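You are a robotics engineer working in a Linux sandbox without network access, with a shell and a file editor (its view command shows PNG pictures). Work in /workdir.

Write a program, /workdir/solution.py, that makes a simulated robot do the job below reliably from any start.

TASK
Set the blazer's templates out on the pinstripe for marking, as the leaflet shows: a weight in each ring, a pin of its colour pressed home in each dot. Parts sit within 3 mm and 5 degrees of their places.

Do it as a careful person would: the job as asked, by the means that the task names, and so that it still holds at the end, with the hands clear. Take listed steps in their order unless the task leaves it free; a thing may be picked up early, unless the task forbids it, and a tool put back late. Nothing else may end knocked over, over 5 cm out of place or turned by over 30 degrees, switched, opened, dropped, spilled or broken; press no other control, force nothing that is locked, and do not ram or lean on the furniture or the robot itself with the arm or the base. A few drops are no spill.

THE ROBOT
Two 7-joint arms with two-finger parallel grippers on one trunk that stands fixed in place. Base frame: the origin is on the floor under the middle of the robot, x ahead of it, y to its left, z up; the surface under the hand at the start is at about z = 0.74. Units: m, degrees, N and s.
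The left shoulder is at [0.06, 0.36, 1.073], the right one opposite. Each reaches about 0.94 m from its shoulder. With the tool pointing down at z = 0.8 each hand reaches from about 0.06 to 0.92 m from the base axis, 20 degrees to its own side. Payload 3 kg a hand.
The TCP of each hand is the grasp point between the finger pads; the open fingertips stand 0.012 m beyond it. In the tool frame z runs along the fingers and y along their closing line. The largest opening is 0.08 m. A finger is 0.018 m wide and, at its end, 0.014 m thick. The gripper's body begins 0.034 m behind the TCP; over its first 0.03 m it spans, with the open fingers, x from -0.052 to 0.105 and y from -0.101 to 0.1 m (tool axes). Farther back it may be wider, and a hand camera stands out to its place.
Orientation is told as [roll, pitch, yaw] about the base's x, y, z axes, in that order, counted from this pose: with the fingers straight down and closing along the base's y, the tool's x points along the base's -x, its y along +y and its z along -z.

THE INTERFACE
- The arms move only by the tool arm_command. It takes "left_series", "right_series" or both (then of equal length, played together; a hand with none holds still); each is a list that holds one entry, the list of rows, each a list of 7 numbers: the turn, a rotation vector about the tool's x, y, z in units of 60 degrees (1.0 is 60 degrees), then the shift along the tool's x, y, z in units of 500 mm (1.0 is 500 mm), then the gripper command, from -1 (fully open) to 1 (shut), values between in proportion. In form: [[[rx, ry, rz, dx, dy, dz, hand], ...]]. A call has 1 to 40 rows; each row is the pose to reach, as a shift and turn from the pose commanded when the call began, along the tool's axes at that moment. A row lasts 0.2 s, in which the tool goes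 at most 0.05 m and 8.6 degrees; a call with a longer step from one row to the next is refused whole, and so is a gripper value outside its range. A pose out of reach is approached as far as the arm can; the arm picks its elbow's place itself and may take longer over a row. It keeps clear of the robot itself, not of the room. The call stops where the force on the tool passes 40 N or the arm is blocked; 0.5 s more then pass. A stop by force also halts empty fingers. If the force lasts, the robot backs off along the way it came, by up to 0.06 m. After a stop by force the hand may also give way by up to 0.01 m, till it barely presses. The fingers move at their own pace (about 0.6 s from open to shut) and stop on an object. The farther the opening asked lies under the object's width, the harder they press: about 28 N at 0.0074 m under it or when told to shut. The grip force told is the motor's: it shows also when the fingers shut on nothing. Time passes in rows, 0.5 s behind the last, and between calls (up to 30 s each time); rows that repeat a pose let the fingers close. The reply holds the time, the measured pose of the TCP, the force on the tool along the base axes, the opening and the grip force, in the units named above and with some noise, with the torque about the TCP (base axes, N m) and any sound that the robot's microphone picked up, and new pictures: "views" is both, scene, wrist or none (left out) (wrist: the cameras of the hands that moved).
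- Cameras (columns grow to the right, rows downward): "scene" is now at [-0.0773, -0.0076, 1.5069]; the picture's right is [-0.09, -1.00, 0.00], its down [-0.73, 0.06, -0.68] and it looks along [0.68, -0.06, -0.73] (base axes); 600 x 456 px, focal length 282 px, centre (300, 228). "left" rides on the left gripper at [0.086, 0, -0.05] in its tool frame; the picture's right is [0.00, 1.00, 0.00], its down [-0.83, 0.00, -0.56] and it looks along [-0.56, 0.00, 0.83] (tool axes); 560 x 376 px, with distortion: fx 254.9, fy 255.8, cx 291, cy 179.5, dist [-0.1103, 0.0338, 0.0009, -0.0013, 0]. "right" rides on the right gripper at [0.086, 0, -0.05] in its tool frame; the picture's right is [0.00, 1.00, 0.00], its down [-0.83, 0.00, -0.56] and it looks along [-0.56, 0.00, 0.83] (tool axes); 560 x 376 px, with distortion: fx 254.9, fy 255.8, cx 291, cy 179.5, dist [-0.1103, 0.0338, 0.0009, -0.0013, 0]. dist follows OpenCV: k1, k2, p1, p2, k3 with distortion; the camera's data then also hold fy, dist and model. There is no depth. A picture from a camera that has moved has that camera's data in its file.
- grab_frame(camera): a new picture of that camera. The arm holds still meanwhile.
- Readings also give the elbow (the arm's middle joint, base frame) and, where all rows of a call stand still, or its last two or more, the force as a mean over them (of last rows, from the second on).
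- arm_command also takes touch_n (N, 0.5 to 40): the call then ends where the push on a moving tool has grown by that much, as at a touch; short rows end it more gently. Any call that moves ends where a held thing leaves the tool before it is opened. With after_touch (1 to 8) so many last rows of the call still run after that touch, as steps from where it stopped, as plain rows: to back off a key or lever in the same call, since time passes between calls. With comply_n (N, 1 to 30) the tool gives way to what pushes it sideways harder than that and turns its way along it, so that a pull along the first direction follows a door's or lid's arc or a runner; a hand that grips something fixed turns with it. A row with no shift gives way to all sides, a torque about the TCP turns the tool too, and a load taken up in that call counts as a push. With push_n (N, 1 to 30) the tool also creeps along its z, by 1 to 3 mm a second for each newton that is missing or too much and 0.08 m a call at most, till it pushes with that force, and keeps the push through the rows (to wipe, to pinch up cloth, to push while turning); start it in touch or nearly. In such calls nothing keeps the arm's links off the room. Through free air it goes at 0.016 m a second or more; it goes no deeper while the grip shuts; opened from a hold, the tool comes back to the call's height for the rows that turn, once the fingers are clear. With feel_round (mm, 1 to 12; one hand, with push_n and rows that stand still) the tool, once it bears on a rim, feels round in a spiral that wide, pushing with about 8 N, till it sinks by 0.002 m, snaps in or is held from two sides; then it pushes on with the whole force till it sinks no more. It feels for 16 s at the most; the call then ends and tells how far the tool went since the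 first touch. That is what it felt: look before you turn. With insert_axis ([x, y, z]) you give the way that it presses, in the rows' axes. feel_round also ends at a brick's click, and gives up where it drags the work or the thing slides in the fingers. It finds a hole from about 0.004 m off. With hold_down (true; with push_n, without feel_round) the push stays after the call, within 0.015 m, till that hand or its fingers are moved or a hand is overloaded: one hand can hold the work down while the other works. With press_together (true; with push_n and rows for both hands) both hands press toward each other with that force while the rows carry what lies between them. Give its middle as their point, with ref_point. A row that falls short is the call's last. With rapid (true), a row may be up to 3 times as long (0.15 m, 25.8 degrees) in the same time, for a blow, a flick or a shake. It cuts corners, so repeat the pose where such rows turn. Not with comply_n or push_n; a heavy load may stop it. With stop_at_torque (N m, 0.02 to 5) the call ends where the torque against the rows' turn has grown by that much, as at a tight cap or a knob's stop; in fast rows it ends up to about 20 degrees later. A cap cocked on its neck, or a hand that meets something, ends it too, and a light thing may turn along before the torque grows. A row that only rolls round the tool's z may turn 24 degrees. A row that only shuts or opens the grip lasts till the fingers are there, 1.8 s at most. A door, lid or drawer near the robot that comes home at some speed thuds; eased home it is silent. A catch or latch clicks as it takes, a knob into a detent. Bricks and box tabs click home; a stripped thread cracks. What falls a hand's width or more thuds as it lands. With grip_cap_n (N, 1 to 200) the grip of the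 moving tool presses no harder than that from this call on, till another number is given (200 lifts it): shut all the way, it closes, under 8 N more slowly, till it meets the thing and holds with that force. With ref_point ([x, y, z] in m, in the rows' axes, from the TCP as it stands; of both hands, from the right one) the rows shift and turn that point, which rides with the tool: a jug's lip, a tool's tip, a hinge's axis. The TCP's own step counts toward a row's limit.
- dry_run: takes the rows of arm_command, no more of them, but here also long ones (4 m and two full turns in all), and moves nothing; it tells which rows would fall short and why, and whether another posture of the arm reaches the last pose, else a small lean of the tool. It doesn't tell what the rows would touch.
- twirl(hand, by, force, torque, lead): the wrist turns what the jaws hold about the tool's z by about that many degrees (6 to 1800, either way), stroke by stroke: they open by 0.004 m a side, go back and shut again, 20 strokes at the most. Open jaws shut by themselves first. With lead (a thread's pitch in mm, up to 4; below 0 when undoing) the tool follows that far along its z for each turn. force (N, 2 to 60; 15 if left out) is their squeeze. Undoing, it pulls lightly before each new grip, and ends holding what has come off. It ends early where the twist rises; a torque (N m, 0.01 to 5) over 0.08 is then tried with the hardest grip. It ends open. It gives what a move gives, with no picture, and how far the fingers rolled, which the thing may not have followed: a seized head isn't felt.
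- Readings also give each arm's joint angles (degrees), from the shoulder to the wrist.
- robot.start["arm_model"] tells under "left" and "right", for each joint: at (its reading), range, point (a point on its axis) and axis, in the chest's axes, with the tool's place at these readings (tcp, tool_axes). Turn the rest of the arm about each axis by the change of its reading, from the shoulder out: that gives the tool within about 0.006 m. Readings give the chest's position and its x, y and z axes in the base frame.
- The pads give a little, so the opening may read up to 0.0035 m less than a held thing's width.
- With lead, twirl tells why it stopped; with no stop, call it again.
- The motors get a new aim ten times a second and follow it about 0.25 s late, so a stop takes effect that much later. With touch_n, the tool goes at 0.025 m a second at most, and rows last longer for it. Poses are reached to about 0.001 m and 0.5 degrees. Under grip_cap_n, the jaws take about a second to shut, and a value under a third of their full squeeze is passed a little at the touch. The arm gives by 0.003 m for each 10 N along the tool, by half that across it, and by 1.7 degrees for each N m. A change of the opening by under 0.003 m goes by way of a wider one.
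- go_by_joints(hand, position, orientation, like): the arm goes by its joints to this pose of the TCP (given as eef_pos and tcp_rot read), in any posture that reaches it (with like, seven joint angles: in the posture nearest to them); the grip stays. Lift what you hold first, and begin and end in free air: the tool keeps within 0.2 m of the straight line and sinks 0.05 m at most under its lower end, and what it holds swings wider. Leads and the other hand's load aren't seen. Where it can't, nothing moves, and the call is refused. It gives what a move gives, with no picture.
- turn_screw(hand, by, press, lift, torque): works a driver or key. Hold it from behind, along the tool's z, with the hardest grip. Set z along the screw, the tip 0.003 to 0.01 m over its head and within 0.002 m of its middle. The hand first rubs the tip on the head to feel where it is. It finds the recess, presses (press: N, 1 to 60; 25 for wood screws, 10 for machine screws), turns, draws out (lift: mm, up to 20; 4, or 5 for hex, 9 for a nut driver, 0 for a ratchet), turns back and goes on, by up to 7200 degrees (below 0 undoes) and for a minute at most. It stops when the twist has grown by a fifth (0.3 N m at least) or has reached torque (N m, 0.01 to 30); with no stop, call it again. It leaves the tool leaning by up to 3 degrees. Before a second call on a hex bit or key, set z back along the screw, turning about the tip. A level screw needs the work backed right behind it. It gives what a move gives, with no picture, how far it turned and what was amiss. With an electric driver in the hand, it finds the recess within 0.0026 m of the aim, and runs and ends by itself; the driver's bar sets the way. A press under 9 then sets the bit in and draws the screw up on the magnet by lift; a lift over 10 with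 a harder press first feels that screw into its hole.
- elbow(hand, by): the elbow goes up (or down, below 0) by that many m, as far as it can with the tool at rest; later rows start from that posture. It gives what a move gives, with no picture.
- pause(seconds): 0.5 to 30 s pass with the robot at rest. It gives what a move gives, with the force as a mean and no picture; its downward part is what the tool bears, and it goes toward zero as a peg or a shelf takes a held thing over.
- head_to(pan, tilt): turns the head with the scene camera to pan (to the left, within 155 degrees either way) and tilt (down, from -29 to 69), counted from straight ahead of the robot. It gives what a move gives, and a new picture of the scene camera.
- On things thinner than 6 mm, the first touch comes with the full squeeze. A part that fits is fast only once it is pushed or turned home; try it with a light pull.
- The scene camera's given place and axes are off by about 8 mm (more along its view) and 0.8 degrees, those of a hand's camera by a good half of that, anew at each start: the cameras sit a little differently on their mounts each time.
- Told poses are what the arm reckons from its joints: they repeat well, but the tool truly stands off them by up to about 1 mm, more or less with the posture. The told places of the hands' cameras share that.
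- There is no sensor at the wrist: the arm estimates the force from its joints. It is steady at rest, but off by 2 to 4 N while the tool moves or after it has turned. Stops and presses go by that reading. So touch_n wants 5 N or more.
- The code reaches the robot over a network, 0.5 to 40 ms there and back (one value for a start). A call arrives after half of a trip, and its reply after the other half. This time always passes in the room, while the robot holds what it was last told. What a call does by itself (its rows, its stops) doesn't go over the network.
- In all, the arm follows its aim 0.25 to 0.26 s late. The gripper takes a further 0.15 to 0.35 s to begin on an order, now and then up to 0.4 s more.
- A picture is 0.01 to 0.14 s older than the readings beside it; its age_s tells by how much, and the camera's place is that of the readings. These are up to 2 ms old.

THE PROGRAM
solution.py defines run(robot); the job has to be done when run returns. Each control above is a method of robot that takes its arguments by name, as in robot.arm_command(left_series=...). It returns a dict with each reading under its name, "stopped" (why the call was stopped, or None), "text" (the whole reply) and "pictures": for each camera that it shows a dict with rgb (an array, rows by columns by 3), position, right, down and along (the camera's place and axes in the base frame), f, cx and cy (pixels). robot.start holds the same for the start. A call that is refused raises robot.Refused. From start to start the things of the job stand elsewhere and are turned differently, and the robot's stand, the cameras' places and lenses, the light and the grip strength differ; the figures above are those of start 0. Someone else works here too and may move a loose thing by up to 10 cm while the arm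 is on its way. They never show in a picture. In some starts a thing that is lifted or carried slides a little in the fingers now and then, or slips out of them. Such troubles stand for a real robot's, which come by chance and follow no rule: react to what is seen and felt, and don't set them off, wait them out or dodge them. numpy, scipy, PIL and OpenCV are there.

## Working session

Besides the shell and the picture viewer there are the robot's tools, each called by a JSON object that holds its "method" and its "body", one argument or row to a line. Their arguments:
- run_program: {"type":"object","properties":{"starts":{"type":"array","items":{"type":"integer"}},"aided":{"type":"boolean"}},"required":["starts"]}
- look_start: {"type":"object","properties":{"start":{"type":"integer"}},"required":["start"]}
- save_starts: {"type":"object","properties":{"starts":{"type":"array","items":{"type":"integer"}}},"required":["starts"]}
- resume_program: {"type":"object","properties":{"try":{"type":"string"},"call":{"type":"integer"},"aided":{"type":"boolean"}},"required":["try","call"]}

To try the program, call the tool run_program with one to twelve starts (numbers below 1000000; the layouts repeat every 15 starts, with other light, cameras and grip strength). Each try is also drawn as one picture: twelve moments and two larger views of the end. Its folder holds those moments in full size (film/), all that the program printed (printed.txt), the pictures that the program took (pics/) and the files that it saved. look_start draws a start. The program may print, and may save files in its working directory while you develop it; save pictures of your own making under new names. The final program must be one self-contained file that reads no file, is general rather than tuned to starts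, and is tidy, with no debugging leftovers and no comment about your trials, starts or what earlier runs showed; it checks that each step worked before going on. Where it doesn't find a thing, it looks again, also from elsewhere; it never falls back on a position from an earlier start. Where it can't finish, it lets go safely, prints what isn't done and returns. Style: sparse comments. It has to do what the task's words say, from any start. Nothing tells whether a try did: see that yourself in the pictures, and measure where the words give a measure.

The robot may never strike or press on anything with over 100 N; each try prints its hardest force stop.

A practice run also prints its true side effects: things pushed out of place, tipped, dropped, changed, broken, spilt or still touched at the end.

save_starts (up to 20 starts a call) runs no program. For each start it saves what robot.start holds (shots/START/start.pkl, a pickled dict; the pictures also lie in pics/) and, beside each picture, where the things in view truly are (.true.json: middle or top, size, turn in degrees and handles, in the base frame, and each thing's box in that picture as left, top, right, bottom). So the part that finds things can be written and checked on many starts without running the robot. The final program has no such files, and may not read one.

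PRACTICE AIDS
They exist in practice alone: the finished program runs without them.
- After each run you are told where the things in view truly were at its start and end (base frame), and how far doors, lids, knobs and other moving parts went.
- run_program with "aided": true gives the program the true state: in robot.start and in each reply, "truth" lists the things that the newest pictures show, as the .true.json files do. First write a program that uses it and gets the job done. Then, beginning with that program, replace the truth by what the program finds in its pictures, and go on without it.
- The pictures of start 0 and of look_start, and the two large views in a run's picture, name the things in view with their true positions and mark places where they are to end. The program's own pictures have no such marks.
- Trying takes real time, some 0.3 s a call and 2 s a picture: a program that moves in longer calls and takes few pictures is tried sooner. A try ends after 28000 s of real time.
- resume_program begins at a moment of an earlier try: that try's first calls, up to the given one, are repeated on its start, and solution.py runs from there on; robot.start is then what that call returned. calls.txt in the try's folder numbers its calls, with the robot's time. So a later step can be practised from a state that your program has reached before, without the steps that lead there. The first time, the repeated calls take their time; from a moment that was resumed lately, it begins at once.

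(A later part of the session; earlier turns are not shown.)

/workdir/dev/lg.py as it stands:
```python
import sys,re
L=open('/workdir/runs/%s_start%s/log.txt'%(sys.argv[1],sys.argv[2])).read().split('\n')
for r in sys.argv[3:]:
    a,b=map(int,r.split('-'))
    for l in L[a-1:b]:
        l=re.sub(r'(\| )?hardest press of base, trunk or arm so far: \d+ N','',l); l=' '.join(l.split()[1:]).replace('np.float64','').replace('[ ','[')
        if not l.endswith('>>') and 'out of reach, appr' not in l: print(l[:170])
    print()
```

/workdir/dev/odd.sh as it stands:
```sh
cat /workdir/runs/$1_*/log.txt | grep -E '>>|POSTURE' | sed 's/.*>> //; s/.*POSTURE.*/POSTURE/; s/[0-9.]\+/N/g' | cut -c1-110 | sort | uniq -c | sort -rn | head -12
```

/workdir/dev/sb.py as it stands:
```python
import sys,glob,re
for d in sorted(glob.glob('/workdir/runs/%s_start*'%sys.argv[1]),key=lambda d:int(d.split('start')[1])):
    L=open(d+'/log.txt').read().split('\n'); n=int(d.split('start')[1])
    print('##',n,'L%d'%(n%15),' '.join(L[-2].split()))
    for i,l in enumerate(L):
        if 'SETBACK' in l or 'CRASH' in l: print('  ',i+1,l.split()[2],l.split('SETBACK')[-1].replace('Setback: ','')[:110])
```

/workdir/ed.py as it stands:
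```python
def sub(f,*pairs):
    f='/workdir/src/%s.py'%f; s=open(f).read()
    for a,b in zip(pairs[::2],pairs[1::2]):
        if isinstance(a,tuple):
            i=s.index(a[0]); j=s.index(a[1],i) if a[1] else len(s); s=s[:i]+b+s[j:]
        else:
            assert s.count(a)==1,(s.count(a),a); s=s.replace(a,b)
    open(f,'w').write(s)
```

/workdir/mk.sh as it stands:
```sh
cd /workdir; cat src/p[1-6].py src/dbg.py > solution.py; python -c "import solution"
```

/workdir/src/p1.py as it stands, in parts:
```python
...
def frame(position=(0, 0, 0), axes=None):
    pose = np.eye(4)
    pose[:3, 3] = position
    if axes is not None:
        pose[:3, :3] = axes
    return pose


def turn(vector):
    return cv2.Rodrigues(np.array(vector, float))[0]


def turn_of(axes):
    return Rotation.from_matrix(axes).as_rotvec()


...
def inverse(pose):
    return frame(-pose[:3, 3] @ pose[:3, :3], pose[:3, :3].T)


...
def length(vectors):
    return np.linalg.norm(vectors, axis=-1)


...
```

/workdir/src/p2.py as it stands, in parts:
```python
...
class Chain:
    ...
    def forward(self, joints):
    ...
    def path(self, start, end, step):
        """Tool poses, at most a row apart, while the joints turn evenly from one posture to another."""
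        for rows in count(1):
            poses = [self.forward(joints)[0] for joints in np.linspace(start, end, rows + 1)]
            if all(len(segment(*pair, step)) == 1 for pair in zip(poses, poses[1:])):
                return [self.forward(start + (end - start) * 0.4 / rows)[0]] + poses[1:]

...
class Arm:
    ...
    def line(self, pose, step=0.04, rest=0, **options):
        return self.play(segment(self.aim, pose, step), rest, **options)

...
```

```bash
cd /workdir && cat > e.py <<'EOF'
from ed import sub
sub('p1','import count, islice, product','import islice, product', ('def segment(', None), '''def rows_between(start, end, step):
    change = inverse(start) @ end
    return max(length(change[:3, 3]) / step, np.degrees(length(turn_of(change[:3, :3]))) / 8)


def eased(rows):
    """The shares of a way that its rows reach, with a short row at each end."""
    pace = np.r_[0.4, np.ones(int(np.ceil(rows))), 0.4] if rows > 1 else np.ones(1)
    return np.cumsum(pace) / pace.sum()


def segment(start, end, step=0.04):
    """Tool poses along a straight line."""
    shift, spin = end[:3, 3] - start[:3, 3], turn_of(end[:3, :3] @ start[:3, :3].T)
    return [frame(start[:3, 3] + shift * part, turn(spin * part) @ start[:3, :3])
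            for part in eased(rows_between(start, end, step))]


''')
sub('p2', ('    def path(self', '    def may_reach'), '''    def path(self, start, end, step):
        """Tool poses while the joints turn evenly from one posture to another."""
        probes = [self.forward(joints)[0] for joints in np.linspace(start, end, 9)]
        rows = 8 * max(rows_between(*pair, step) for pair in zip(probes, probes[1:]))
        return [self.forward(start + (end - start) * part)[0] for part in eased(rows)]

''')
EOF
python e.py; sh mk.sh; cd dev; time python t4.py 2>&1 | cut -c1-330
```

```text
== 1 t 1 4 0.93 0.62 0.45 [-388. -553.] [437. 767.] L[ 19. 227.]-89.0 L[-713.  116.]-90.0 R[139.5 165.5]-90.0 13
   cuff[ 0.5  -0.45] e[ 0. -0.  1.] y1 t0/0 [0.98 0.74] []; blue[0.75 0.14] e[-0.  0.  1.] y-179 t92/90 [0.85] [0.02 2.08]
== 2 t 2 5 0.90 0.52 0.47 [-385. -553.] [431. 764.] L[  7. 227.]-91.0 L[-710.  113.]-90.0 R[140.  165.5]-90.0 13
   red[ 0.58 -0.35] e[ 1. -1.  1.] y0 t6/9 [0.57 0.97] []; red[ 0.81 -0.34] e[-0.  0.  0.] y0 t7/8 [0.76 0.96] []
== 3 t 2 4 0.93 0.61 0.44 [-385. -553.] [434. 767.] L[ -2. 218.]-90.0 L[-710.  116.]-90.0 R[140.  165.5]-90.0 13
   red[ 0.54 -0.06] e[-0. -0.  0.] y0 t10/10 [0.48 0.9 ] []; red[ 0.65 -0.11] e[ 0.  0. -0.] y0 t14/14 [0.31 0.91] []
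== 4 t 2 4 0.94 0.62 0.47 [-391. -556.] [437. 776.] L[ -8. 218.]-89.0 L[-710.  119.]-91.0 R[140. 165.]-90.0 13
   red[0.72 0.02] e[-1. -1.  1.] y0 t7/7 [0.41 0.97] []
== 5 t 1 3 0.91 0.61 0.46 [-388. -553.] [434. 776.] L[  1. 221.]-89.0 L[-674.  119.]-91.0 R[139.5 165.5]-90.0 13
   
== 6 t 1 4 0.96 0.62 0.47 [-388. -553.] [434. 776.] L[ 70. 224.]-89.0 L[-713.  116.]-90.0 R[140.  165.5]-90.0 13
   red[ 0.7  -0.06] e[0. 0. 0.] y0 t0/0 [0.36 0.98] []; red[0.75 0.  ] e[-0.  0.  1.] y180 t91/90 [0.89 0.09] [0.09 1.86]
== 7 t 1 4 0.93 0.63 0.47 [-388. -553.] [434. 770.] L[  4. 221.]-88.0 L[-710.  116.]-90.0 R[140.  165.5]-90.0 13
   red[ 0.72 -0.17] e[1. 1. 0.] y0 t6/6 [0.24 0.97] []; blue[ 0.5  -0.26] e[-1.  1.  0.] y0 t9/9 [0.47 0.97] []
== 8 t 2 5 0.93 0.61 0.46 [-388. -553.] [431. 770.] L[ -2. 218.]-90.0 L[-710.  116.]-89.0 R[140.  165.5]-90.0 13
   red[ 0.61 -0.1 ] e[-0. -0.  0.] y0 t1/0 [0.29 0.91] []; red[ 0.88 -0.33] e[ 0. -0.  0.] y1 t90/90 [1.] [0.08 0.18]; blue[ 0.69 -0.1 ] e[ 0. -0.  0.] y0 t1/0 [0.33 0.91] []
== 9 t 2 4 0.94 0.38 0.47 [-385. -553.] [434. 770.] L[-50. 224.]-90.0 R[140. 165.]-90.0 13
   
== 10 t 2 4 0.94 0.46 0.45 [-385. -553.] [434. 770.] L[-14. 218.]-88.0 L[-713.  116.]-90.0 R[140.  165.5]-90.0 13
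   blue[ 0.5  -0.21] e[ 0. -0. -0.] y-177 t88/81 [0.82 0.42] [0.79 0.27]
== 11 t 1 5 0.92 0.64 0.46 [-385. -553.] [434. 776.] L[ -2. 218.]-90.0 L[-713.  116.]-90.0 R[140.  165.5]-90.0 13
   red[ 0.52 -0.23] e[ 1. -0. -0.] y-178 t89/90 [0.97 0.39] [1.01 0.15]; blue[ 0.67 -0.06] e[-0. -1. -0.] y0 t1/0 [0.2  0.95] []
== 12 t 1 4 0.94 0.63 0.47 [-385. -553.] [434. 773.] L[ -2. 218.]-90.0 L[-713.  116.]-90.0 R[139.5 165.5]-90.0 13
   
== 13 t 1 4 0.91 0.65 0.46 [-388. -553.] [434. 779.] L[ -2. 221.]-90.0 L[-710.  116.]-90.0 R[139.5 165.5]-90.0 13
   cuff[ 0.77 -0.54] e[-0.  0.  0.] y0 t0/0 [1.   0.74] []
== 14 t 1 4 0.94 0.64 0.46 [-391. -553.] [434. 788.] L[  1. 215.]-91.0 L[-713.  119.]-90.0 R[140.5 165.5]-90.0 13
   red[0.73 0.04] e[-0. -1.  1.] y-2 t93/90 [0.85 0.39] [0.35 0.42]; red[ 0.74 -0.12] e[ 0. -0. -0.] y-180 t91/90 [0.92 0.43] [0.   1.64]
real	1m21.622s
user	1m21.021s
sys	0m0.492s
```

{"method": "run_program", "body": {
  "starts": [19,30,31,33,35,36,37,38,40,42,43,44],
  "aided": true
}}

```text
start 19: the program ran to its end; ended at 1277 s after 667 calls; force stops 0; side effects: none; picture: runs/017_start19/film.png
truly, at the start (base frame, m): collar template middle [0.719, 0.177, 0.75], turned -5.0 degrees; cloth weight middle [0.878, 0.15, 0.755], turned 143.0 degrees; flap template middle [0.644, 0.305, 0.75], turned -172.0 degrees; cloth weight middle [0.825, 0.285, 0.755], turned 40.0 degrees; cuff template middle [0.56, -0.578, 0.75], turned -143.0 degrees; cloth weight middle [0.77, 0.032, 0.755], turned 78.0 degrees; lapel template middle [0.618, -0.423, 0.75], turned 179.0 degrees; cloth weight middle [0.758, -0.123, 0.755], turned 32.0 degrees; red marking pin middle [0.723, 0.022, 0.762], turned 56.0 degrees; blue marking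 pin middle [0.773, -0.047, 0.746], turned -5.0 degrees; blue marking pin middle [0.864, -0.448, 0.746], turned 176.0 degrees; red marking pin middle [0.728, -0.325, 0.746], turned 174.0 degrees; red marking pin middle [0.889, -0.395, 0.746], turned 78.0 degrees; large button back middle [0.625, 0.385, 0.747], turned 90.0 degrees; small button back middle [0.55, 0.39, 0.747], turned 164.0 degrees; leaflet middle [0.92, -0.124, 0.873], turned -89.0 degrees
truly, at the end (base frame, m): collar template middle [0.662, -0.052, 0.768], turned -90.0 degrees; cloth weight middle [0.878, 0.15, 0.755], turned 143.0 degrees; flap template middle [0.661, -0.251, 0.768], turned -90.0 degrees; cloth weight middle [0.825, 0.285, 0.755], turned 40.0 degrees; cuff template middle [0.559, -0.025, 0.768], turned -90.0 degrees; cloth weight middle [0.77, 0.032, 0.755], turned 78.0 degrees; lapel template middle [0.559, -0.224, 0.768], turned -90.0 degrees; cloth weight middle [0.758, -0.123, 0.755], turned 32.0 degrees; red marking pin middle [0.666, 0.0, 0.765], turned 55.0 degrees; blue marking pin middle [0.652, -0.206, 0.765], turned -31.0 degrees; blue marking pin middle [0.867, -0.448, 0.746], turned -160.0 degrees; red marking pin middle [0.54, -0.159, 0.765], turned -179.0 degrees; red marking pin middle [0.544, -0.198, 0.765], turned 170.0 degrees; large satin button shell middle [0.53, 0.475, 0.745], turned 90.0 degrees; small button back middle [0.525, 0.545, 0.747], turned -159.0 degrees; small satin button shell middle [0.527, 0.615, 0.745], turned 90.0 degrees
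Not done: blue pin in the cuff, weight on the flap, weight on the collar, weight on the lapel, weight on the cuff.

start 30: the program ran to its end; ended at 1328 s after 741 calls; force stops 0; side effects: none; picture: runs/017_start30/film.png
truly, at the start (base frame, m): collar template middle [0.545, 0.252, 0.75], turned 12.0 degrees; cloth weight middle [0.761, 0.213, 0.755], turned -3.0 degrees; flap template middle [0.55, 0.377, 0.75], turned 178.0 degrees; cloth weight middle [0.872, 0.273, 0.755], turned -30.0 degrees; cuff template middle [0.453, -0.472, 0.75], turned 177.0 degrees; cloth weight middle [0.769, 0.101, 0.755], turned 5.0 degrees; lapel template middle [0.556, -0.358, 0.75], turned 175.0 degrees; cloth weight middle [0.78, 0.01, 0.755], turned 90.0 degrees; red marking pin middle [0.731, -0.231, 0.746], turned -170.0 degrees; blue marking pin middle [0.727, -0.433, 0.746], turned 178.0 degrees; blue marking pin middle [0.748, -0.157, 0.746], turned -148.0 degrees; red marking pin middle [0.8, -0.073, 0.746], turned 11.0 degrees; red marking pin middle [0.81, -0.377, 0.746], turned 112.0 degrees; leaflet middle [0.915, -0.032, 0.873], turned -90.0 degrees
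truly, at the end (base frame, m): collar template middle [0.662, 0.049, 0.768], turned -90.0 degrees; cloth weight middle [0.558, -0.182, 0.776], turned -33.0 degrees; flap template middle [0.661, -0.152, 0.768], turned -90.0 degrees; cloth weight middle [0.562, 0.114, 0.776], turned -45.0 degrees; cuff template middle [0.558, 0.076, 0.768], turned -90.0 degrees; cloth weight middle [0.661, 0.002, 0.776], turned -25.0 degrees; lapel template middle [0.559, -0.124, 0.768], turned -90.0 degrees; cloth weight middle [0.659, -0.186, 0.776], turned 45.0 degrees; red marking pin middle [0.544, -0.098, 0.765], turned -2.0 degrees; blue marking pin middle [0.652, -0.106, 0.765], turned 161.0 degrees; blue marking pin middle [0.562, 0.029, 0.765], turned -149.0 degrees; red marking pin middle [0.54, -0.059, 0.765], turned 178.0 degrees; red marking pin middle [0.666, 0.1, 0.765], turned -138.0 degrees; large satin button shell middle [0.53, 0.575, 0.745], turned 90.0 degrees; small button back middle [0.525, 0.645, 0.747], turned -159.0 degrees; large button back middle [0.625, 0.485, 0.747], turned 90.0 degrees
All templates, pins and weights are in place.

start 31: the program ran to its end; ended at 1132 s after 641 calls; force stops 0; side effects: none; picture: runs/017_start31/film.png
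truly, at the start (base frame, m): collar template middle [0.615, 0.301, 0.75], turned 0.0 degrees; cloth weight middle [0.759, 0.285, 0.755], turned 94.0 degrees; flap template middle [0.552, 0.439, 0.75], turned -161.0 degrees; cloth weight middle [0.787, 0.214, 0.755], turned 111.0 degrees; cuff template middle [0.504, -0.446, 0.75], turned 176.0 degrees; cloth weight middle [0.849, 0.326, 0.755], turned -84.0 degrees; lapel template middle [0.508, -0.279, 0.75], turned 154.0 degrees; cloth weight middle [0.771, 0.022, 0.755], turned -150.0 degrees; red marking pin middle [0.656, -0.253, 0.746], turned 46.0 degrees; blue marking pin middle [0.75, 0.139, 0.746], turned -20.0 degrees; blue marking pin middle [0.805, -0.125, 0.746], turned 29.0 degrees; red marking pin middle [0.795, 0.112, 0.746], turned -18.0 degrees; red marking pin middle [0.772, -0.305, 0.746], turned -179.0 degrees; small button back middle [0.55, 0.54, 0.747], turned 164.0 degrees; large button back middle [0.625, 0.535, 0.747], turned 90.0 degrees; large satin button shell middle [0.53, 0.625, 0.745], turned 90.0 degrees
truly, at the end (base frame, m): collar template middle [0.662, 0.098, 0.768], turned -90.0 degrees; cloth weight middle [0.558, -0.133, 0.776], turned 64.0 degrees; flap template middle [0.662, -0.102, 0.768], turned -90.0 degrees; cloth weight middle [0.661, 0.052, 0.776], turned 112.0 degrees; cuff template middle [0.558, 0.124, 0.768], turned -90.0 degrees; cloth weight middle [0.561, 0.164, 0.776], turned -113.0 degrees; lapel template middle [0.559, -0.075, 0.768], turned -90.0 degrees; cloth weight middle [0.659, -0.136, 0.776], turned 150.0 degrees; red marking pin middle [0.54, -0.009, 0.765], turned -166.0 degrees; blue marking pin middle [0.562, 0.079, 0.765], turned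 45.0 degrees; blue marking pin middle [0.652, -0.056, 0.765], turned 51.0 degrees; red marking pin middle [0.666, 0.15, 0.765], turned -180.0 degrees; red marking pin middle [0.544, -0.048, 0.765], turned 178.0 degrees; small button back middle [0.55, 0.54, 0.747], turned 164.0 degrees; large satin button shell middle [0.53, 0.625, 0.745], turned 90.0 degrees; large button back middle [0.625, 0.535, 0.747], turned 90.0 degrees
All templates, pins and weights are in place.

start 33: the program ran to its end; ended at 1237 s after 695 calls; force stops 0; side effects: none; picture: runs/017_start33/film.png
truly, at the start (base frame, m): collar template middle [0.636, 0.254, 0.75], turned -2.0 degrees; cloth weight middle [0.793, 0.231, 0.755], turned 111.0 degrees; flap template middle [0.665, 0.369, 0.75], turned 169.0 degrees; cloth weight middle [0.784, 0.115, 0.755], turned 31.0 degrees; cuff template middle [0.546, -0.453, 0.75], turned -175.0 degrees; cloth weight middle [0.82, 0.321, 0.755], turned 129.0 degrees; lapel template middle [0.618, -0.323, 0.75], turned 179.0 degrees; cloth weight middle [0.777, 0.001, 0.755], turned 16.0 degrees; red marking pin middle [0.734, 0.143, 0.746], turned -9.0 degrees; blue marking pin middle [0.765, 0.057, 0.746], turned -62.0 degrees; blue marking pin middle [0.825, -0.368, 0.746], turned -60.0 degrees; red marking pin middle [0.545, -0.056, 0.764], turned 153.0 degrees; red marking pin middle [0.647, -0.106, 0.764], turned -108.0 degrees; small button back middle [0.55, 0.49, 0.747], turned 164.0 degrees; large button back middle [0.625, 0.485, 0.747], turned 90.0 degrees
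truly, at the end (base frame, m): collar template middle [0.662, 0.048, 0.768], turned -90.0 degrees; cloth weight middle [0.557, -0.183, 0.776], turned 81.0 degrees; flap template middle [0.661, -0.152, 0.768], turned -90.0 degrees; cloth weight middle [0.661, 0.002, 0.776], turned -11.0 degrees; cuff template middle [0.558, 0.075, 0.768], turned -90.0 degrees; cloth weight middle [0.562, 0.115, 0.776], turned 70.0 degrees; lapel template middle [0.56, -0.125, 0.768], turned -90.0 degrees; cloth weight middle [0.658, -0.186, 0.776], turned -29.0 degrees; red marking pin middle [0.544, -0.098, 0.765], turned -45.0 degrees; blue marking pin middle [0.652, -0.106, 0.765], turned 78.0 degrees; blue marking pin middle [0.562, 0.029, 0.765], turned 16.0 degrees; red marking pin middle [0.666, 0.1, 0.765], turned -178.0 degrees; red marking pin middle [0.54, -0.059, 0.765], turned 59.0 degrees; small button back middle [0.55, 0.49, 0.747], turned 164.0 degrees; large satin button shell middle [0.53, 0.575, 0.745], turned 90.0 degrees; small button back middle [0.525, 0.645, 0.747], turned -159.0 degrees
All templates, pins and weights are in place.

start 35: the program ran to its end; ended at 971 s after 550 calls; force stops 0; side effects: none; picture: runs/017_start35/film.png
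truly, at the start (base frame, m): collar template middle [0.576, 0.234, 0.75], turned -4.0 degrees; cloth weight middle [0.73, 0.247, 0.755], turned 135.0 degrees; flap template middle [0.589, 0.39, 0.75], turned -21.0 degrees; cloth weight middle [0.78, 0.078, 0.755], turned -54.0 degrees; cuff template middle [0.555, -0.491, 0.75], turned 37.0 degrees; cloth weight middle [0.743, 0.332, 0.755], turned 5.0 degrees; lapel template middle [0.574, -0.341, 0.75], turned -180.0 degrees; cloth weight middle [0.854, 0.273, 0.755], turned 49.0 degrees; red marking pin middle [0.731, -0.323, 0.746], turned 60.0 degrees; blue marking pin middle [0.735, -0.392, 0.746], turned -96.0 degrees; blue marking pin middle [0.777, -0.463, 0.746], turned 162.0 degrees; red marking pin middle [0.795, -0.034, 0.746], turned 25.0 degrees; red marking pin middle [0.738, -0.202, 0.746], turned 58.0 degrees; leaflet middle [0.924, -0.035, 0.873], turned -90.0 degrees; large button back middle [0.625, 0.485, 0.747], turned 90.0 degrees; small button back middle [0.55, 0.49, 0.747], turned 164.0 degrees
truly, at the end (base frame, m): collar template middle [0.662, 0.049, 0.768], turned -90.0 degrees; cloth weight middle [0.73, 0.247, 0.755], turned 135.0 degrees; flap template middle [0.662, -0.152, 0.768], turned -90.0 degrees; cloth weight middle [0.78, 0.078, 0.755], turned -54.0 degrees; cuff template middle [0.558, 0.075, 0.768], turned -90.0 degrees; cloth weight middle [0.743, 0.332, 0.755], turned 5.0 degrees; lapel template middle [0.559, -0.124, 0.768], turned -90.0 degrees; cloth weight middle [0.854, 0.273, 0.755], turned 49.0 degrees; red marking pin middle [0.544, -0.098, 0.765], turned -178.0 degrees; blue marking pin middle [0.652, -0.106, 0.765], turned 165.0 degrees; blue marking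 pin middle [0.562, 0.029, 0.765], turned -169.0 degrees; red marking pin middle [0.765, -0.009, 0.759], turned 28.0 degrees; red marking pin middle [0.54, -0.059, 0.765], turned -150.0 degrees; small button back middle [0.55, 0.49, 0.747], turned 164.0 degrees; large satin button shell middle [0.53, 0.575, 0.745], turned 90.0 degrees; large button back middle [0.625, 0.485, 0.747], turned 90.0 degrees
Not done: red pin in the collar, weight on the flap, weight on the collar, weight on the lapel, weight on the cuff.

start 36: the program ran to its end; ended at 1078 s after 629 calls; force stops 0; side effects: none; picture: runs/017_start36/film.png
truly, at the start (base frame, m): collar template middle [0.614, 0.25, 0.75], turned 2.0 degrees; cloth weight middle [0.769, 0.202, 0.755], turned -136.0 degrees; flap template middle [0.474, 0.381, 0.75], turned -168.0 degrees; cloth weight middle [0.732, 0.345, 0.755], turned -167.0 degrees; cuff template middle [0.577, -0.425, 0.75], turned -2.0 degrees; cloth weight middle [0.891, 0.248, 0.755], turned -35.0 degrees; lapel template middle [0.616, -0.313, 0.75], turned -176.0 degrees; cloth weight middle [0.78, -0.006, 0.755], turned -61.0 degrees; red marking pin middle [0.702, -0.063, 0.765], turned -117.0 degrees; blue marking pin middle [0.713, -0.435, 0.746], turned 58.0 degrees; blue marking pin middle [0.581, -0.537, 0.746], turned 44.0 degrees; red marking pin middle [0.747, 0.003, 0.746], turned 10.0 degrees; red marking pin middle [0.764, -0.396, 0.746], turned 10.0 degrees; leaflet middle [0.927, -0.101, 0.873], turned -89.0 degrees
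truly, at the end (base frame, m): collar template middle [0.662, 0.048, 0.768], turned -90.0 degrees; cloth weight middle [0.661, 0.002, 0.776], turned 180.0 degrees; flap template middle [0.662, -0.151, 0.768], turned -90.0 degrees; cloth weight middle [0.558, -0.183, 0.776], turned -137.0 degrees; cuff template middle [0.558, 0.075, 0.768], turned -90.0 degrees; cloth weight middle [0.562, 0.114, 0.776], turned -94.0 degrees; lapel template middle [0.559, -0.124, 0.768], turned -90.0 degrees; cloth weight middle [0.659, -0.186, 0.776], turned -121.0 degrees; red marking pin middle [0.54, -0.059, 0.765], turned -72.0 degrees; blue marking pin middle [0.652, -0.106, 0.765], turned 180.0 degrees; blue marking pin middle [0.562, 0.029, 0.765], turned 165.0 degrees; red marking pin middle [0.666, 0.1, 0.765], turned 104.0 degrees; red marking pin middle [0.544, -0.098, 0.765], turned -166.0 degrees; small button back middle [0.55, 0.49, 0.747], turned 164.0 degrees; large satin button shell middle [0.53, 0.575, 0.745], turned 90.0 degrees; small button back middle [0.525, 0.645, 0.747], turned -159.0 degrees
All templates, pins and weights are in place.

start 37: the program ran to its end; ended at 1004 s after 562 calls; force stops 0; side effects: mk pin3 on the floor; picture: runs/017_start37/film.png
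truly, at the start (base frame, m): collar template middle [0.611, 0.148, 0.75], turned 6.0 degrees; cloth weight middle [0.817, 0.133, 0.755], turned -150.0 degrees; flap template middle [0.71, 0.253, 0.75], turned -3.0 degrees; cloth weight middle [0.872, 0.225, 0.755], turned 49.0 degrees; cuff template middle [0.449, -0.542, 0.75], turned -84.0 degrees; cloth weight middle [0.772, 0.063, 0.755], turned 81.0 degrees; lapel template middle [0.623, -0.434, 0.75], turned -170.0 degrees; cloth weight middle [0.776, -0.131, 0.755], turned -108.0 degrees; red marking pin middle [0.722, -0.168, 0.762], turned 133.0 degrees; blue marking pin middle [0.497, -0.264, 0.761], turned 102.0 degrees; blue marking pin middle [0.591, -0.535, 0.746], turned 103.0 degrees; red marking pin middle [0.782, -0.447, 0.746], turned -63.0 degrees; red marking pin middle [0.826, -0.462, 0.746], turned 167.0 degrees; large button back middle [0.625, 0.385, 0.747], turned 90.0 degrees; small button back middle [0.55, 0.39, 0.747], turned 164.0 degrees; leaflet middle [0.923, -0.135, 0.873], turned -88.0 degrees
truly, at the end (base frame, m): collar template middle [0.662, -0.051, 0.768], turned -90.0 degrees; cloth weight middle [0.817, 0.133, 0.755], turned -150.0 degrees; flap template middle [0.661, -0.251, 0.768], turned -90.0 degrees; cloth weight middle [0.872, 0.225, 0.755], turned 49.0 degrees; cuff template middle [0.558, -0.025, 0.768], turned -90.0 degrees; cloth weight middle [0.772, 0.063, 0.755], turned 81.0 degrees; lapel template middle [0.559, -0.224, 0.768], turned -90.0 degrees; cloth weight middle [0.776, -0.131, 0.755], turned -108.0 degrees; red marking pin middle [0.666, 0.0, 0.765], turned 133.0 degrees; blue marking pin middle [0.652, -0.206, 0.765], turned 73.0 degrees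; blue marking pin middle [0.562, -0.071, 0.765], turned -1.0 degrees; red marking pin middle [0.544, -0.198, 0.765], turned -164.0 degrees; large satin button shell middle [0.53, 0.475, 0.745], turned 90.0 degrees; small button back middle [0.525, 0.545, 0.747], turned -159.0 degrees; small satin button shell middle [0.527, 0.615, 0.745], turned 90.0 degrees; small button back middle [0.55, 0.39, 0.747], turned 164.0 degrees
Not done: red pin in the lapel, weight on the flap, weight on the collar, weight on the lapel, weight on the cuff.

start 38: the program ran to its end; ended at 1165 s after 660 calls; force stops 0; side effects: none; picture: runs/017_start38/film.png
truly, at the start (base frame, m): collar template middle [0.546, 0.229, 0.752], turned -163.0 degrees; cloth weight middle [0.788, 0.255, 0.755], turned -119.0 degrees; flap template middle [0.663, 0.374, 0.75], turned 0.0 degrees; cloth weight middle [0.768, 0.16, 0.755], turned 67.0 degrees; cuff template middle [0.59, -0.474, 0.75], turned 143.0 degrees; cloth weight middle [0.782, 0.081, 0.755], turned -95.0 degrees; lapel template middle [0.619, -0.321, 0.75], turned 174.0 degrees; cloth weight middle [0.777, -0.019, 0.755], turned -154.0 degrees; red marking pin middle [0.731, -0.172, 0.746], turned 8.0 degrees; blue marking pin middle [0.693, -0.102, 0.765], turned 153.0 degrees; blue marking pin middle [0.756, -0.353, 0.746], turned 163.0 degrees; red marking pin middle [0.606, -0.102, 0.765], turned 27.0 degrees; red marking pin middle [0.874, -0.326, 0.746], turned -102.0 degrees; leaflet middle [0.924, -0.035, 0.873], turned -90.0 degrees
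truly, at the end (base frame, m): collar template middle [0.662, 0.048, 0.768], turned -90.0 degrees; cloth weight middle [0.562, 0.114, 0.776], turned -179.0 degrees; flap template middle [0.663, -0.152, 0.768], turned -90.0 degrees; cloth weight middle [0.558, -0.183, 0.776], turned 37.0 degrees; cuff template middle [0.557, 0.075, 0.768], turned -90.0 degrees; cloth weight middle [0.661, 0.002, 0.776], turned -140.0 degrees; lapel template middle [0.559, -0.124, 0.768], turned -90.0 degrees; cloth weight middle [0.659, -0.186, 0.776], turned 146.0 degrees; red marking pin middle [0.54, -0.059, 0.765], turned -147.0 degrees; blue marking pin middle [0.652, -0.106, 0.765], turned -15.0 degrees; blue marking pin middle [0.562, 0.029, 0.765], turned 180.0 degrees; red marking pin middle [0.666, 0.1, 0.765], turned 16.0 degrees; red marking pin middle [0.544, -0.098, 0.765], turned 149.0 degrees; large satin button shell middle [0.53, 0.575, 0.745], turned 90.0 degrees; large button back middle [0.625, 0.485, 0.747], turned 90.0 degrees; small satin button shell middle [0.527, 0.715, 0.745], turned 90.0 degrees
All templates, pins and weights are in place.

start 40: the program ran to its end; ended at 1465 s after 827 calls; force stops 0; side effects: none; picture: runs/017_start40/film.png
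truly, at the start (base frame, m): collar template middle [0.548, 0.3, 0.75], turned -176.0 degrees; cloth weight middle [0.851, 0.294, 0.755], turned -155.0 degrees; flap template middle [0.584, 0.422, 0.75], turned 176.0 degrees; cloth weight middle [0.748, 0.349, 0.755], turned 99.0 degrees; cuff template middle [0.526, -0.424, 0.75], turned 114.0 degrees; cloth weight middle [0.765, 0.122, 0.755], turned 82.0 degrees; lapel template middle [0.605, -0.272, 0.75], turned 178.0 degrees; cloth weight middle [0.77, 0.003, 0.755], turned -54.0 degrees; red marking pin middle [0.742, -0.056, 0.746], turned 149.0 degrees; blue marking pin middle [0.644, -0.348, 0.746], turned -64.0 degrees; red marking pin middle [0.771, 0.187, 0.746], turned -34.0 degrees; red marking pin middle [0.744, 0.062, 0.746], turned -19.0 degrees; leaflet middle [0.923, 0.032, 0.873], turned -88.0 degrees; small button back middle [0.55, 0.54, 0.747], turned 164.0 degrees; large button back middle [0.625, 0.535, 0.747], turned 90.0 degrees
truly, at the end (base frame, m): collar template middle [0.662, 0.099, 0.768], turned -90.0 degrees; cloth weight middle [0.561, 0.164, 0.776], turned -170.0 degrees; flap template middle [0.662, -0.102, 0.768], turned -90.0 degrees; cloth weight middle [0.558, -0.133, 0.776], turned 69.0 degrees; cuff template middle [0.559, 0.125, 0.768], turned -90.0 degrees; cloth weight middle [0.661, 0.051, 0.776], turned 127.0 degrees; lapel template middle [0.559, -0.075, 0.768], turned -90.0 degrees; cloth weight middle [0.661, -0.138, 0.776], turned -69.0 degrees; red marking pin middle [0.544, -0.048, 0.765], turned 15.0 degrees; blue marking pin middle [0.652, -0.056, 0.765], turned -31.0 degrees; blue marking pin middle [0.562, 0.079, 0.765], turned 173.0 degrees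; red marking pin middle [0.666, 0.15, 0.765], turned 146.0 degrees; red marking pin middle [0.54, -0.009, 0.765], turned -134.0 degrees; small button back middle [0.55, 0.54, 0.747], turned 164.0 degrees; large satin button shell middle [0.53, 0.625, 0.745], turned 90.0 degrees; large button back middle [0.625, 0.535, 0.747], turned 90.0 degrees
All templates, pins and weights are in place.

start 42: the program ran to its end; ended at 1263 s after 690 calls; force stops 0; side effects: none; picture: runs/017_start42/film.png
truly, at the start (base frame, m): collar template middle [0.501, 0.321, 0.75], turned -14.0 degrees; cloth weight middle [0.811, 0.362, 0.755], turned 167.0 degrees; flap template middle [0.675, 0.449, 0.75], turned 170.0 degrees; cloth weight middle [0.767, 0.059, 0.755], turned -62.0 degrees; cuff template middle [0.49, -0.428, 0.75], turned -78.0 degrees; cloth weight middle [0.753, 0.166, 0.755], turned -7.0 degrees; lapel template middle [0.617, -0.273, 0.75], turned 179.0 degrees; cloth weight middle [0.855, 0.291, 0.755], turned -52.0 degrees; red marking pin middle [0.773, 0.259, 0.746], turned -34.0 degrees; blue marking pin middle [0.587, -0.371, 0.746], turned -35.0 degrees; blue marking pin middle [0.777, -0.349, 0.746], turned 37.0 degrees; red marking pin middle [0.827, -0.249, 0.746], turned -120.0 degrees; red marking pin middle [0.799, -0.018, 0.746], turned 6.0 degrees
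truly, at the end (base frame, m): collar template middle [0.662, 0.098, 0.768], turned -90.0 degrees; cloth weight middle [0.562, 0.165, 0.776], turned 107.0 degrees; flap template middle [0.663, -0.101, 0.768], turned -90.0 degrees; cloth weight middle [0.659, -0.137, 0.776], turned -122.0 degrees; cuff template middle [0.558, 0.125, 0.768], turned -90.0 degrees; cloth weight middle [0.661, 0.052, 0.776], turned -37.0 degrees; lapel template middle [0.559, -0.074, 0.768], turned -90.0 degrees; cloth weight middle [0.557, -0.133, 0.776], turned -52.0 degrees; red marking pin middle [0.666, 0.15, 0.765], turned -180.0 degrees; blue marking pin middle [0.562, 0.079, 0.765], turned -1.0 degrees; blue marking pin middle [0.652, -0.056, 0.765], turned 166.0 degrees; red marking pin middle [0.544, -0.048, 0.765], turned 135.0 degrees; red marking pin middle [0.54, -0.009, 0.765], turned -165.0 degrees; small button back middle [0.55, 0.54, 0.747], turned 164.0 degrees; large satin button shell middle [0.53, 0.625, 0.745], turned 90.0 degrees; large button back middle [0.625, 0.535, 0.747], turned 90.0 degrees
All templates, pins and weights are in place.

start 43: the program ran to its end; ended at 1196 s after 659 calls; force stops 0; side effects: none; picture: runs/017_start43/film.png
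truly, at the start (base frame, m): collar template middle [0.537, 0.237, 0.75], turned -174.0 degrees; cloth weight middle [0.785, 0.173, 0.755], turned -123.0 degrees; flap template middle [0.675, 0.357, 0.75], turned 5.0 degrees; cloth weight middle [0.763, 0.252, 0.755], turned -51.0 degrees; cuff template middle [0.775, -0.541, 0.75], turned 180.0 degrees; cloth weight middle [0.783, 0.087, 0.755], turned 10.0 degrees; lapel template middle [0.609, -0.38, 0.75], turned -179.0 degrees; cloth weight middle [0.782, -0.069, 0.755], turned -49.0 degrees; red marking pin middle [0.767, 0.0, 0.746], turned 143.0 degrees; blue marking pin middle [0.633, -0.483, 0.746], turned -110.0 degrees; blue marking pin middle [0.716, -0.458, 0.746], turned 161.0 degrees; red marking pin middle [0.864, -0.341, 0.746], turned -78.0 degrees; red marking pin middle [0.447, -0.423, 0.746], turned -109.0 degrees; leaflet middle [0.924, -0.085, 0.873], turned -90.0 degrees
truly, at the end (base frame, m): collar template middle [0.662, -0.001, 0.768], turned -90.0 degrees; cloth weight middle [0.558, -0.232, 0.776], turned -153.0 degrees; flap template middle [0.662, -0.201, 0.768], turned -90.0 degrees; cloth weight middle [0.561, 0.064, 0.776], turned -110.0 degrees; cuff template middle [0.558, 0.026, 0.768], turned -90.0 degrees; cloth weight middle [0.661, -0.047, 0.776], turned -34.0 degrees; lapel template middle [0.559, -0.174, 0.768], turned -90.0 degrees; cloth weight middle [0.659, -0.236, 0.776], turned -108.0 degrees; red marking pin middle [0.666, 0.05, 0.765], turned 174.0 degrees; blue marking pin middle [0.652, -0.156, 0.765], turned 158.0 degrees; blue marking pin middle [0.562, -0.021, 0.765], turned -44.0 degrees; red marking pin middle [0.544, -0.148, 0.765], turned 15.0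 degrees; red marking pin middle [0.54, -0.109, 0.765], turned -165.0 degrees; large satin button shell middle [0.53, 0.525, 0.745], turned 90.0 degrees; small button back middle [0.525, 0.595, 0.747], turned -159.0 degrees; small button back middle [0.55, 0.44, 0.747], turned 164.0 degrees
All templates, pins and weights are in place.

start 44: the program ran to its end; ended at 1261 s after 715 calls; force stops 0; side effects: none; picture: runs/017_start44/film.png
truly, at the start (base frame, m): collar template middle [0.614, 0.3, 0.75], turned 2.0 degrees; cloth weight middle [0.414, 0.388, 0.755], turned -88.0 degrees; flap template middle [0.705, 0.445, 0.75], turned -163.0 degrees; cloth weight middle [0.765, 0.223, 0.755], turned 94.0 degrees; cuff template middle [0.614, -0.429, 0.75], turned 178.0 degrees; cloth weight middle [0.847, 0.34, 0.755], turned -101.0 degrees; lapel template middle [0.44, -0.231, 0.75], turned -20.0 degrees; cloth weight middle [0.776, 0.077, 0.755], turned 102.0 degrees; red marking pin middle [0.739, -0.118, 0.746], turned -86.0 degrees; blue marking pin middle [0.775, -0.269, 0.746], turned -127.0 degrees; blue marking pin middle [0.473, -0.381, 0.746], turned -59.0 degrees; red marking pin middle [0.729, 0.038, 0.746], turned 160.0 degrees; red marking pin middle [0.744, -0.418, 0.746], turned 156.0 degrees; leaflet middle [0.919, 0.013, 0.873], turned -90.0 degrees
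truly, at the end (base frame, m): collar template middle [0.662, 0.099, 0.768], turned -90.0 degrees; cloth weight middle [0.558, -0.133, 0.776], turned -118.0 degrees; flap template middle [0.662, -0.102, 0.768], turned -90.0 degrees; cloth weight middle [0.66, 0.053, 0.776], turned 48.0 degrees; cuff template middle [0.558, 0.125, 0.768], turned -90.0 degrees; cloth weight middle [0.562, 0.165, 0.776], turned -131.0 degrees; lapel template middle [0.559, -0.074, 0.768], turned -90.0 degrees; cloth weight middle [0.659, -0.136, 0.776], turned 42.0 degrees; red marking pin middle [0.54, -0.009, 0.765], turned 90.0 degrees; blue marking pin middle [0.652, -0.056, 0.765], turned 151.0 degrees; blue marking pin middle [0.562, 0.079, 0.765], turned 43.0 degrees; red marking pin middle [0.666, 0.15, 0.765], turned -15.0 degrees; red marking pin middle [0.544, -0.048, 0.765], turned -172.0 degrees; large satin button shell middle [0.53, 0.625, 0.745], turned 90.0 degrees; large button back middle [0.625, 0.535, 0.747], turned 90.0 degrees; small satin button shell middle [0.527, 0.765, 0.745], turned 90.0 degrees
All templates, pins and weights are in place.
```

```bash
cd /workdir; python dev/sb.py 017; sh dev/odd.sh 017
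```

```text
## 19 L4 1277 c667 v144 cpu 127
   18 v23  the flap slipped out.
   76 v72  the blue cannot be brought there.
   77 v72  While clearing up: the blue cannot be brought there.
   78 v72  While clearing up: the blue cannot be brought there.
   112 v100  no hand can get at the red.
   120 v113  the blue cannot be brought there.
   121 v113  While clearing up: the blue cannot be brought there.
   122 v113  While clearing up: the blue cannot be brought there.
   149 v136  the blue cannot be brought there.
   150 v136  While clearing up: the blue cannot be brought there.
   151 v136  While clearing up: the blue cannot be brought there.
## 30 L0 1328 c741 v155 cpu 75
   53 v49  the right arm was stopped: stopped in row 12 (right hand): the held thing left the tool; the commanded pose i
   76 v74  no hand can get at the red.
## 31 L1 1132 c641 v125 cpu 62
## 33 L3 1236 c695 v136 cpu 63
## 35 L5 971 c550 v123 cpu 58
   21 v25  the collar did not come up.
   84 v72  the right arm was stopped: stopped in row 8 (right hand): the held thing left the tool; the commanded pose is
   117 v103  nothing was found for the red pin in the collar.
   120 v113  nothing was found for the red pin in the collar.
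## 36 L6 1078 c629 v128 cpu 54
## 37 L7 1004 c562 v130 cpu 62
   66 v55  the right arm was stopped: stopped in row 13 (right hand): the held thing left the tool; the commanded pose i
   94 v80  the right arm was stopped: stopped in row 7 (right hand): the held thing left the tool; the commanded pose is
   128 v110  nothing was found for the red pin in the lapel.
   132 v120  nothing was found for the red pin in the lapel.
## 38 L8 1165 c660 v135 cpu 62
   112 v86  a red pin is no longer where it was.
## 40 L10 1465 c827 v174 cpu 86
   102 v80  the red did not come up.
   110 v94  the red cannot be brought there.
   111 v94  While clearing up: the red cannot be brought there.
   112 v94  While clearing up: the red cannot be brought there.
   139 v119  the red cannot be brought there.
   140 v119  While clearing up: the red cannot be brought there.
   141 v119  While clearing up: the red cannot be brought there.
## 42 L12 1263 c690 v132 cpu 67
## 43 L13 1196 c659 v140 cpu 64
   51 v48  the blue is no longer where it was.
## 44 L14 1261 c715 v145 cpu 73
   71 v63  a blue pin is no longer where it was.
     57 heard: snap
     13 POSTURE
      8 stopped in row N (right hand): the force on the tool changed by as much as was asked; the commanded pose now l
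      5 stopped in row N (right hand): the held thing left the tool; the commanded pose is now the measured one
      1 stopped in row N (left hand): the held thing left the tool; the commanded pose is now the measured one
      1 stopped in row N (left hand): the force on the tool changed by as much as was asked; the commanded pose now li
      1 heard: thud | stopped in row N (right hand): the held thing left the tool; the commanded pose is now the measu
      1 heard: thud
```

```bash
cd /workdir && python dev/lg.py 017 19 69-77 108-112; python dev/lg.py 017 30 46-55 72-77;  python dev/lg.py 017 35 16-22 78-86 105-117; python dev/lg.py 017 37 59-67 86-96; python dev/lg.py 017 40 95-111 133-139
```

```text
c295 v69 sits blue pin in the flap 2 share 1.00 [-0.32 -0.44 -1.68] tilt 0.0 yaw -0.0 @[651 -205 764] t0 ERR [-0.5 0.7 -1.2] t0
c295 v69 ===== blue pin in the cuff
c302 v71 study 0.9358974358974359 @[864 -447 746] t91 ERR [0.3 0.7 0.2] y2 t90
c302 v71 needle ((1.673994424175632), (0.03272306984462889)) @[864 -447 746] t91 ERR [0.3 0.7 0.2] y2 t90
c303 v71 grasp blue right cost 8.5 room 12.7 w 33 yaw 112 lean 10 False
c306 v72 hover share 0.93 [0. -0.25 0. ] @[864 -448 746] t91 ERR [0.3 0.4 0.1] y2 t90
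c310 v72 gripped 0.0116 [0. -1.6 1.8] [0.27 -0.21 0.07]
c311 v72 SETBACK Setback: the blue cannot be brought there.
c314 v72 SETBACK While clearing up: the blue cannot be brought there.

c453 v98 sits red pin in the lapel 2 share 1.00 [0.36 0.05 -1.23] tilt 0.0 yaw -0.0 @[540 -159 764] t0 ERR [-0.3 -0.3 -0.8] t0
c453 v98 ===== red pin in the lapel
c462 v100 study 0.9871794871794872 @[889 -395 746] t90 ERR [-0.1 0.5 -0.4] y0 t90
c462 v100 needle ((1.1010545986865823), (0.07856149090492678)) @[889 -395 746] t90 ERR [-0.1 0.5 -0.4] y0 t90
c463 v100 SETBACK Setback: no hand can get at the red.

c175 v46 ===== blue pin in the flap
c182 v48 study 0.8354430379746836 @[747 -156 747] t92 ERR [-0.6 1. 1. ] y1 t90
c182 v48 needle ((1.2781126754658618), (0.04785392812598388)) @[747 -156 747] t92 ERR [-0.6 1. 1. ] y1 t90
c183 v48 grasp blue right cost 10.7 room 3.6 w 38 yaw -3 lean 0 False
c186 v49 hover share 0.93 [0.03 -0.1 0. ] @[747 -156 747] t93 ERR [-0.5 1. 0.9] y-0 t90
c190 v49 gripped 0.0248 [0. -0.5 1.1] [-0.33 0.71 -0.34]
c193 v49 >> stopped in row 12 (right hand): the held thing left the tool; the commanded pose is now the measured one
c193 v49 SETBACK Setback: the right arm was stopped: stopped in row 12 (right hand): the held thing left the tool; the commanded pose is now the measured one.
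c227 v60 scene 13 12 fla[661 -144] col[663 50] lap[550 -134] cuf[558 72] wei[779 11] wei[768 102] wei[760 213] wei[871 274] red[799 -68] red[806 -377] red[731 -235] blu[7
c227 v60 ===== blue pin in the cuff

c301 v72 sits blue pin in the cuff 2 share 1.00 [-0.37 0.02 -2.11] tilt 0.0 yaw -0.0 @[561 30 764] t0 ERR [-0.5 0.8 -1.4] t0
c301 v72 ===== red pin in the collar
c308 v74 study 0.9130434782608695 @[799 -73 746] t89 ERR [-0.9 -0.5 0.1] y-1 t90
c308 v74 needle ((1.232357345895585), (0.026706590369005086)) @[799 -73 746] t89 ERR [-0.9 -0.5 0.1] y-1 t90
c309 v74 SETBACK Setback: no hand can get at the red.
c333 v83 POSTURE [21. -0. 13. 136. 12. 62. 26.] [33. -0. 0. 136. 12. 62. 26.]

c71 v24 ===== collar template
c73 v24 grasp collar left cost 1.3 room 23.4 w 40 yaw -0 lean 0 True
c76 v25 hover share 1.00 [-0.11 -0.05 0. ] @[577 234 751] t0 ERR [1. 0.2 0.6] y-0 t0
c80 v25 gripped 0.0145 [1.1 0.1 0.3] [0.31 -0.16 -0.17]
c81 v25 >> stopped in row 12 (left hand): the held thing left the tool; the commanded pose is now the measured one
c81 v25 SETBACK Setback: the collar did not come up.
c106 v34 POSTURE [21. -4. 12. 138. 13. 63. 25.] [33. -4. 0. 138. 12. 63. 26.]

c316 v71 study 1.0 @[796 -34 746] t90 ERR [0.9 -0.4 -0.1] y-0 t90
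c316 v71 needle ((1.4248184133790676), (0.08282915952012099)) @[796 -34 746] t90 ERR [0.9 -0.4 -0.1] y-0 t90
c317 v71 grasp red right cost 10.1 room 2.6 w 50 yaw 13 lean 10 False
c320 v72 hover share 1.00 [0.38 -0.06 0. ] @[796 -34 746] t90 ERR [1.2 -0.4 -0.4] y-0 t90
c324 v72 gripped 0.038 [0.3 -0.4 -1.3] [0.42 0.3 -0.55]
c327 v72 >> stopped in row 8 (right hand): the held thing left the tool; the commanded pose is now the measured one
c327 v72 SETBACK Setback: the right arm was stopped: stopped in row 8 (right hand): the held thing left the tool; the commanded pose is now the measured one.
c363 v83 scene 12 12 fla[663 -144] col[664 50] lap[550 -134] cuf[558 71] blu[652 -106] blu[562 29] wei[780 78] wei[730 247] wei[854 273] wei[742 332] red[728 -321] red[73
c363 v83 ===== red pin in the lapel

c446 v97 study 0.9875 @[732 -324 745] t91 ERR [0.8 -0.8 -0.7] y0 t90
c446 v97 needle ((1.6676443247350474), (0.11569377428400773)) @[732 -324 745] t91 ERR [0.8 -0.8 -0.7] y0 t90
c447 v97 grasp red right cost 1.6 room 22.4 w 24 yaw -30 lean 0 True
c450 v98 hover share 0.90 [0.36 -0.03 0. ] @[732 -324 746] t89 ERR [1.1 -0.8 -0.3] y0 t90
c454 v98 gripped 0.0116 [0.6 1.7 -1.2] [0.29 0.31 0.42]
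c468 v100 offer share 0.84 [0.1 0. 7.23] [0.7 0.06 7.5 ] [0. -1.71 -0.08] @[444 8 823] t47 ERR [-0. 0.1 -0.2] y-21 t48
c471 v100 taken 0.0113 [1.3 -1.2 -0.8]
c480 v101 in hand red share 0.89 [-0.83 0. 25.19] [-0.97 -0.12 25.04] turn [-0.04 -0.35 -0. ] @[544 -97 786] t0 ERR [-0.2 -0.4 -0.3] t2
c487 v101 >> heard: snap
c490 v101 push 12:1 10:3 7:3 6:6 4:9 1:8 -0:8 -1:13 -1:17 [0.02 -0.39] [-3.7 -0.9 15.4]
c497 v103 sits red pin in the lapel 2 share 1.00 [0.3 0.13 -0.79] tilt 0.0 yaw -0.0 @[544 -98 765] t0 ERR [0.3 0.1 -0.1] t0
c497 v103 ===== red pin in the collar
c497 v103 SETBACK Setback: nothing was found for the red pin in the collar.

c217 v52 ===== blue pin in the cuff
c222 v54 study 1.0 @[592 -535 746] t91 ERR [0.9 0.1 0.4] y1 t90
c222 v54 needle ((1.6961128098899936), (0.06032434034143402)) @[592 -535 746] t91 ERR [0.9 0.1 0.4] y1 t90
c223 v54 grasp blue right cost 1.3 room 26.0 w 24 yaw 14 lean 0 True
c226 v55 hover share 0.93 [-0.52 -0.23 0. ] @[591 -535 747] t90 ERR [0.4 -0.1 0.8] y1 t90
c230 v55 gripped 0.0114 [0.4 1.6 0.6] [-0.39 0.37 0.45]
c234 v55 >> heard: thud | stopped in row 13 (right hand): the held thing left the tool; the commanded pose is now the measured one
c234 v55 SETBACK Setback: the right arm was stopped: stopped in row 13 (right hand): the held thing left the tool; the commanded pose is now the measured one.
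c259 v65 scene 13 12 fla[661 -244] col[664 -49] lap[550 -235] cuf[558 -29] blu[652 -206] wei[776 -131] wei[772 63] wei[873 224] wei[817 133] red[722 -168] red[825 -467] r

c324 v77 study 1.0 @[385 0 746] t90 ERR [-0.3 0.1 -0.1] y0 t90
c324 v77 needle ((1.5746804749710983), (0.034850299222204714)) @[385 0 746] t90 ERR [-0.3 0.1 -0.1] y0 t90
c325 v77 grasp red left cost 1.6 room 23.5 w 24 yaw -180 lean 0 True
c328 v78 hover share 0.95 [-0.21 -0.14 0. ] @[384 0 746] t91 ERR [-0.5 0. -0.2] y-1 t90
c332 v78 gripped 0.0114 [0.1 -0.9 -0.6] [0.06 -0.1 0.12]
c343 v80 offer share 0.85 [-0.07 0. 7.38] [-1.25 -0.26 8.56] [-0. -1.67 -0.19] @[445 -11 824] t47 ERR [-0.5 -1.7 0.6] y33 t49
c346 v80 taken 0.0109 [-1.2 0.4 -1.3]
c352 v80 >> stopped in row 7 (right hand): the held thing left the tool; the commanded pose is now the measured one
c352 v80 SETBACK Setback: the right arm was stopped: stopped in row 7 (right hand): the held thing left the tool; the commanded pose is now the measured one.
c353 v80 >> heard: thud
c377 v90 scene 12 12 fla[661 -244] col[664 -49] lap[550 -235] cuf[558 -29] blu[652 -206] red[666 0] wei[775 -131] wei[772 63] wei[872 224] wei[817 133] red[825 -467] blu[

c391 v77 ===== red pin in the lapel
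c396 v79 study 0.8875 @[743 -55 747] t91 ERR [0.7 0.8 1.5] y-0 t90
c396 v79 needle ((1.3405735347532852), (0.0942259270831777)) @[743 -55 747] t91 ERR [0.7 0.8 1.5] y-0 t90
c397 v79 grasp red right cost 12.3 room 3.5 w 49 yaw -7 lean 10 False
c400 v80 hover share 0.60 [0.1 0.46 0. ] @[743 -55 747] t92 ERR [0.9 1.2 1.4] y-2 t90
c404 v80 gripped 0.0359 [-0.4 -0.3 -2.1] [0.34 0.49 0.66]
c405 v80 >> stopped in row 13 (right hand): the held thing left the tool; the commanded pose is now the measured one
c405 v80 SETBACK Setback: the red did not come up.
c441 v91 scene 13 12 fla[663 -94] col[664 101] lap[550 -85] cuf[559 121] blu[652 -56] blu[562 79] red[666 150] wei[770 3] wei[765 122] wei[748 348] wei[850 293] red[744 -
c441 v91 ===== red pin in the lapel
c446 v93 study 0.9178082191780822 @[739 -55 748] t63 ERR [11.9 -0.5 -7.1] y-171 t121
c446 v93 needle ((0.0), (0.4379075244951043)) @[726 -54 754] t117 ERR [-0.6 -0.3 -0.8] y9 t121
c447 v93 grasp red right cost 6.4 room 3.1 w 24 yaw -1 lean 0 False
c450 v94 hover share 0.57 [1.67 -0.54 0. ] @[728 -55 754] t116 ERR [1.1 -0.8 -1.4] y10 t121
c454 v94 gripped 0.0115 [1.5 -0.6 0.7] [-0.43 0.03 0.75]
c455 v94 SETBACK Setback: the red cannot be brought there.
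c458 v94 SETBACK While clearing up: the red cannot be brought there.

c568 v116 ===== red pin in the lapel
c573 v118 study 0.9705882352941176 @[739 -55 748] t61 ERR [11.8 -0.8 -6.5] y-174 t121
c573 v118 needle ((0.029854881064044138), (0.5133654799398863)) @[727 -54 755] t119 ERR [-0.4 -0.2 0.3] y6 t121
c574 v118 grasp red left cost 7.1 room 2.5 w 24 yaw -3 lean 0 False
c578 v119 hover share 0.48 [0.69 0.21 0. ] @[727 -54 755] t119 ERR [0.3 -0. 0. ] y6 t121
c582 v119 gripped 0.0115 [0.3 0.2 0.7] [0.13 -0.08 0.2 ]
c583 v119 SETBACK Setback: the red cannot be brought there.
```

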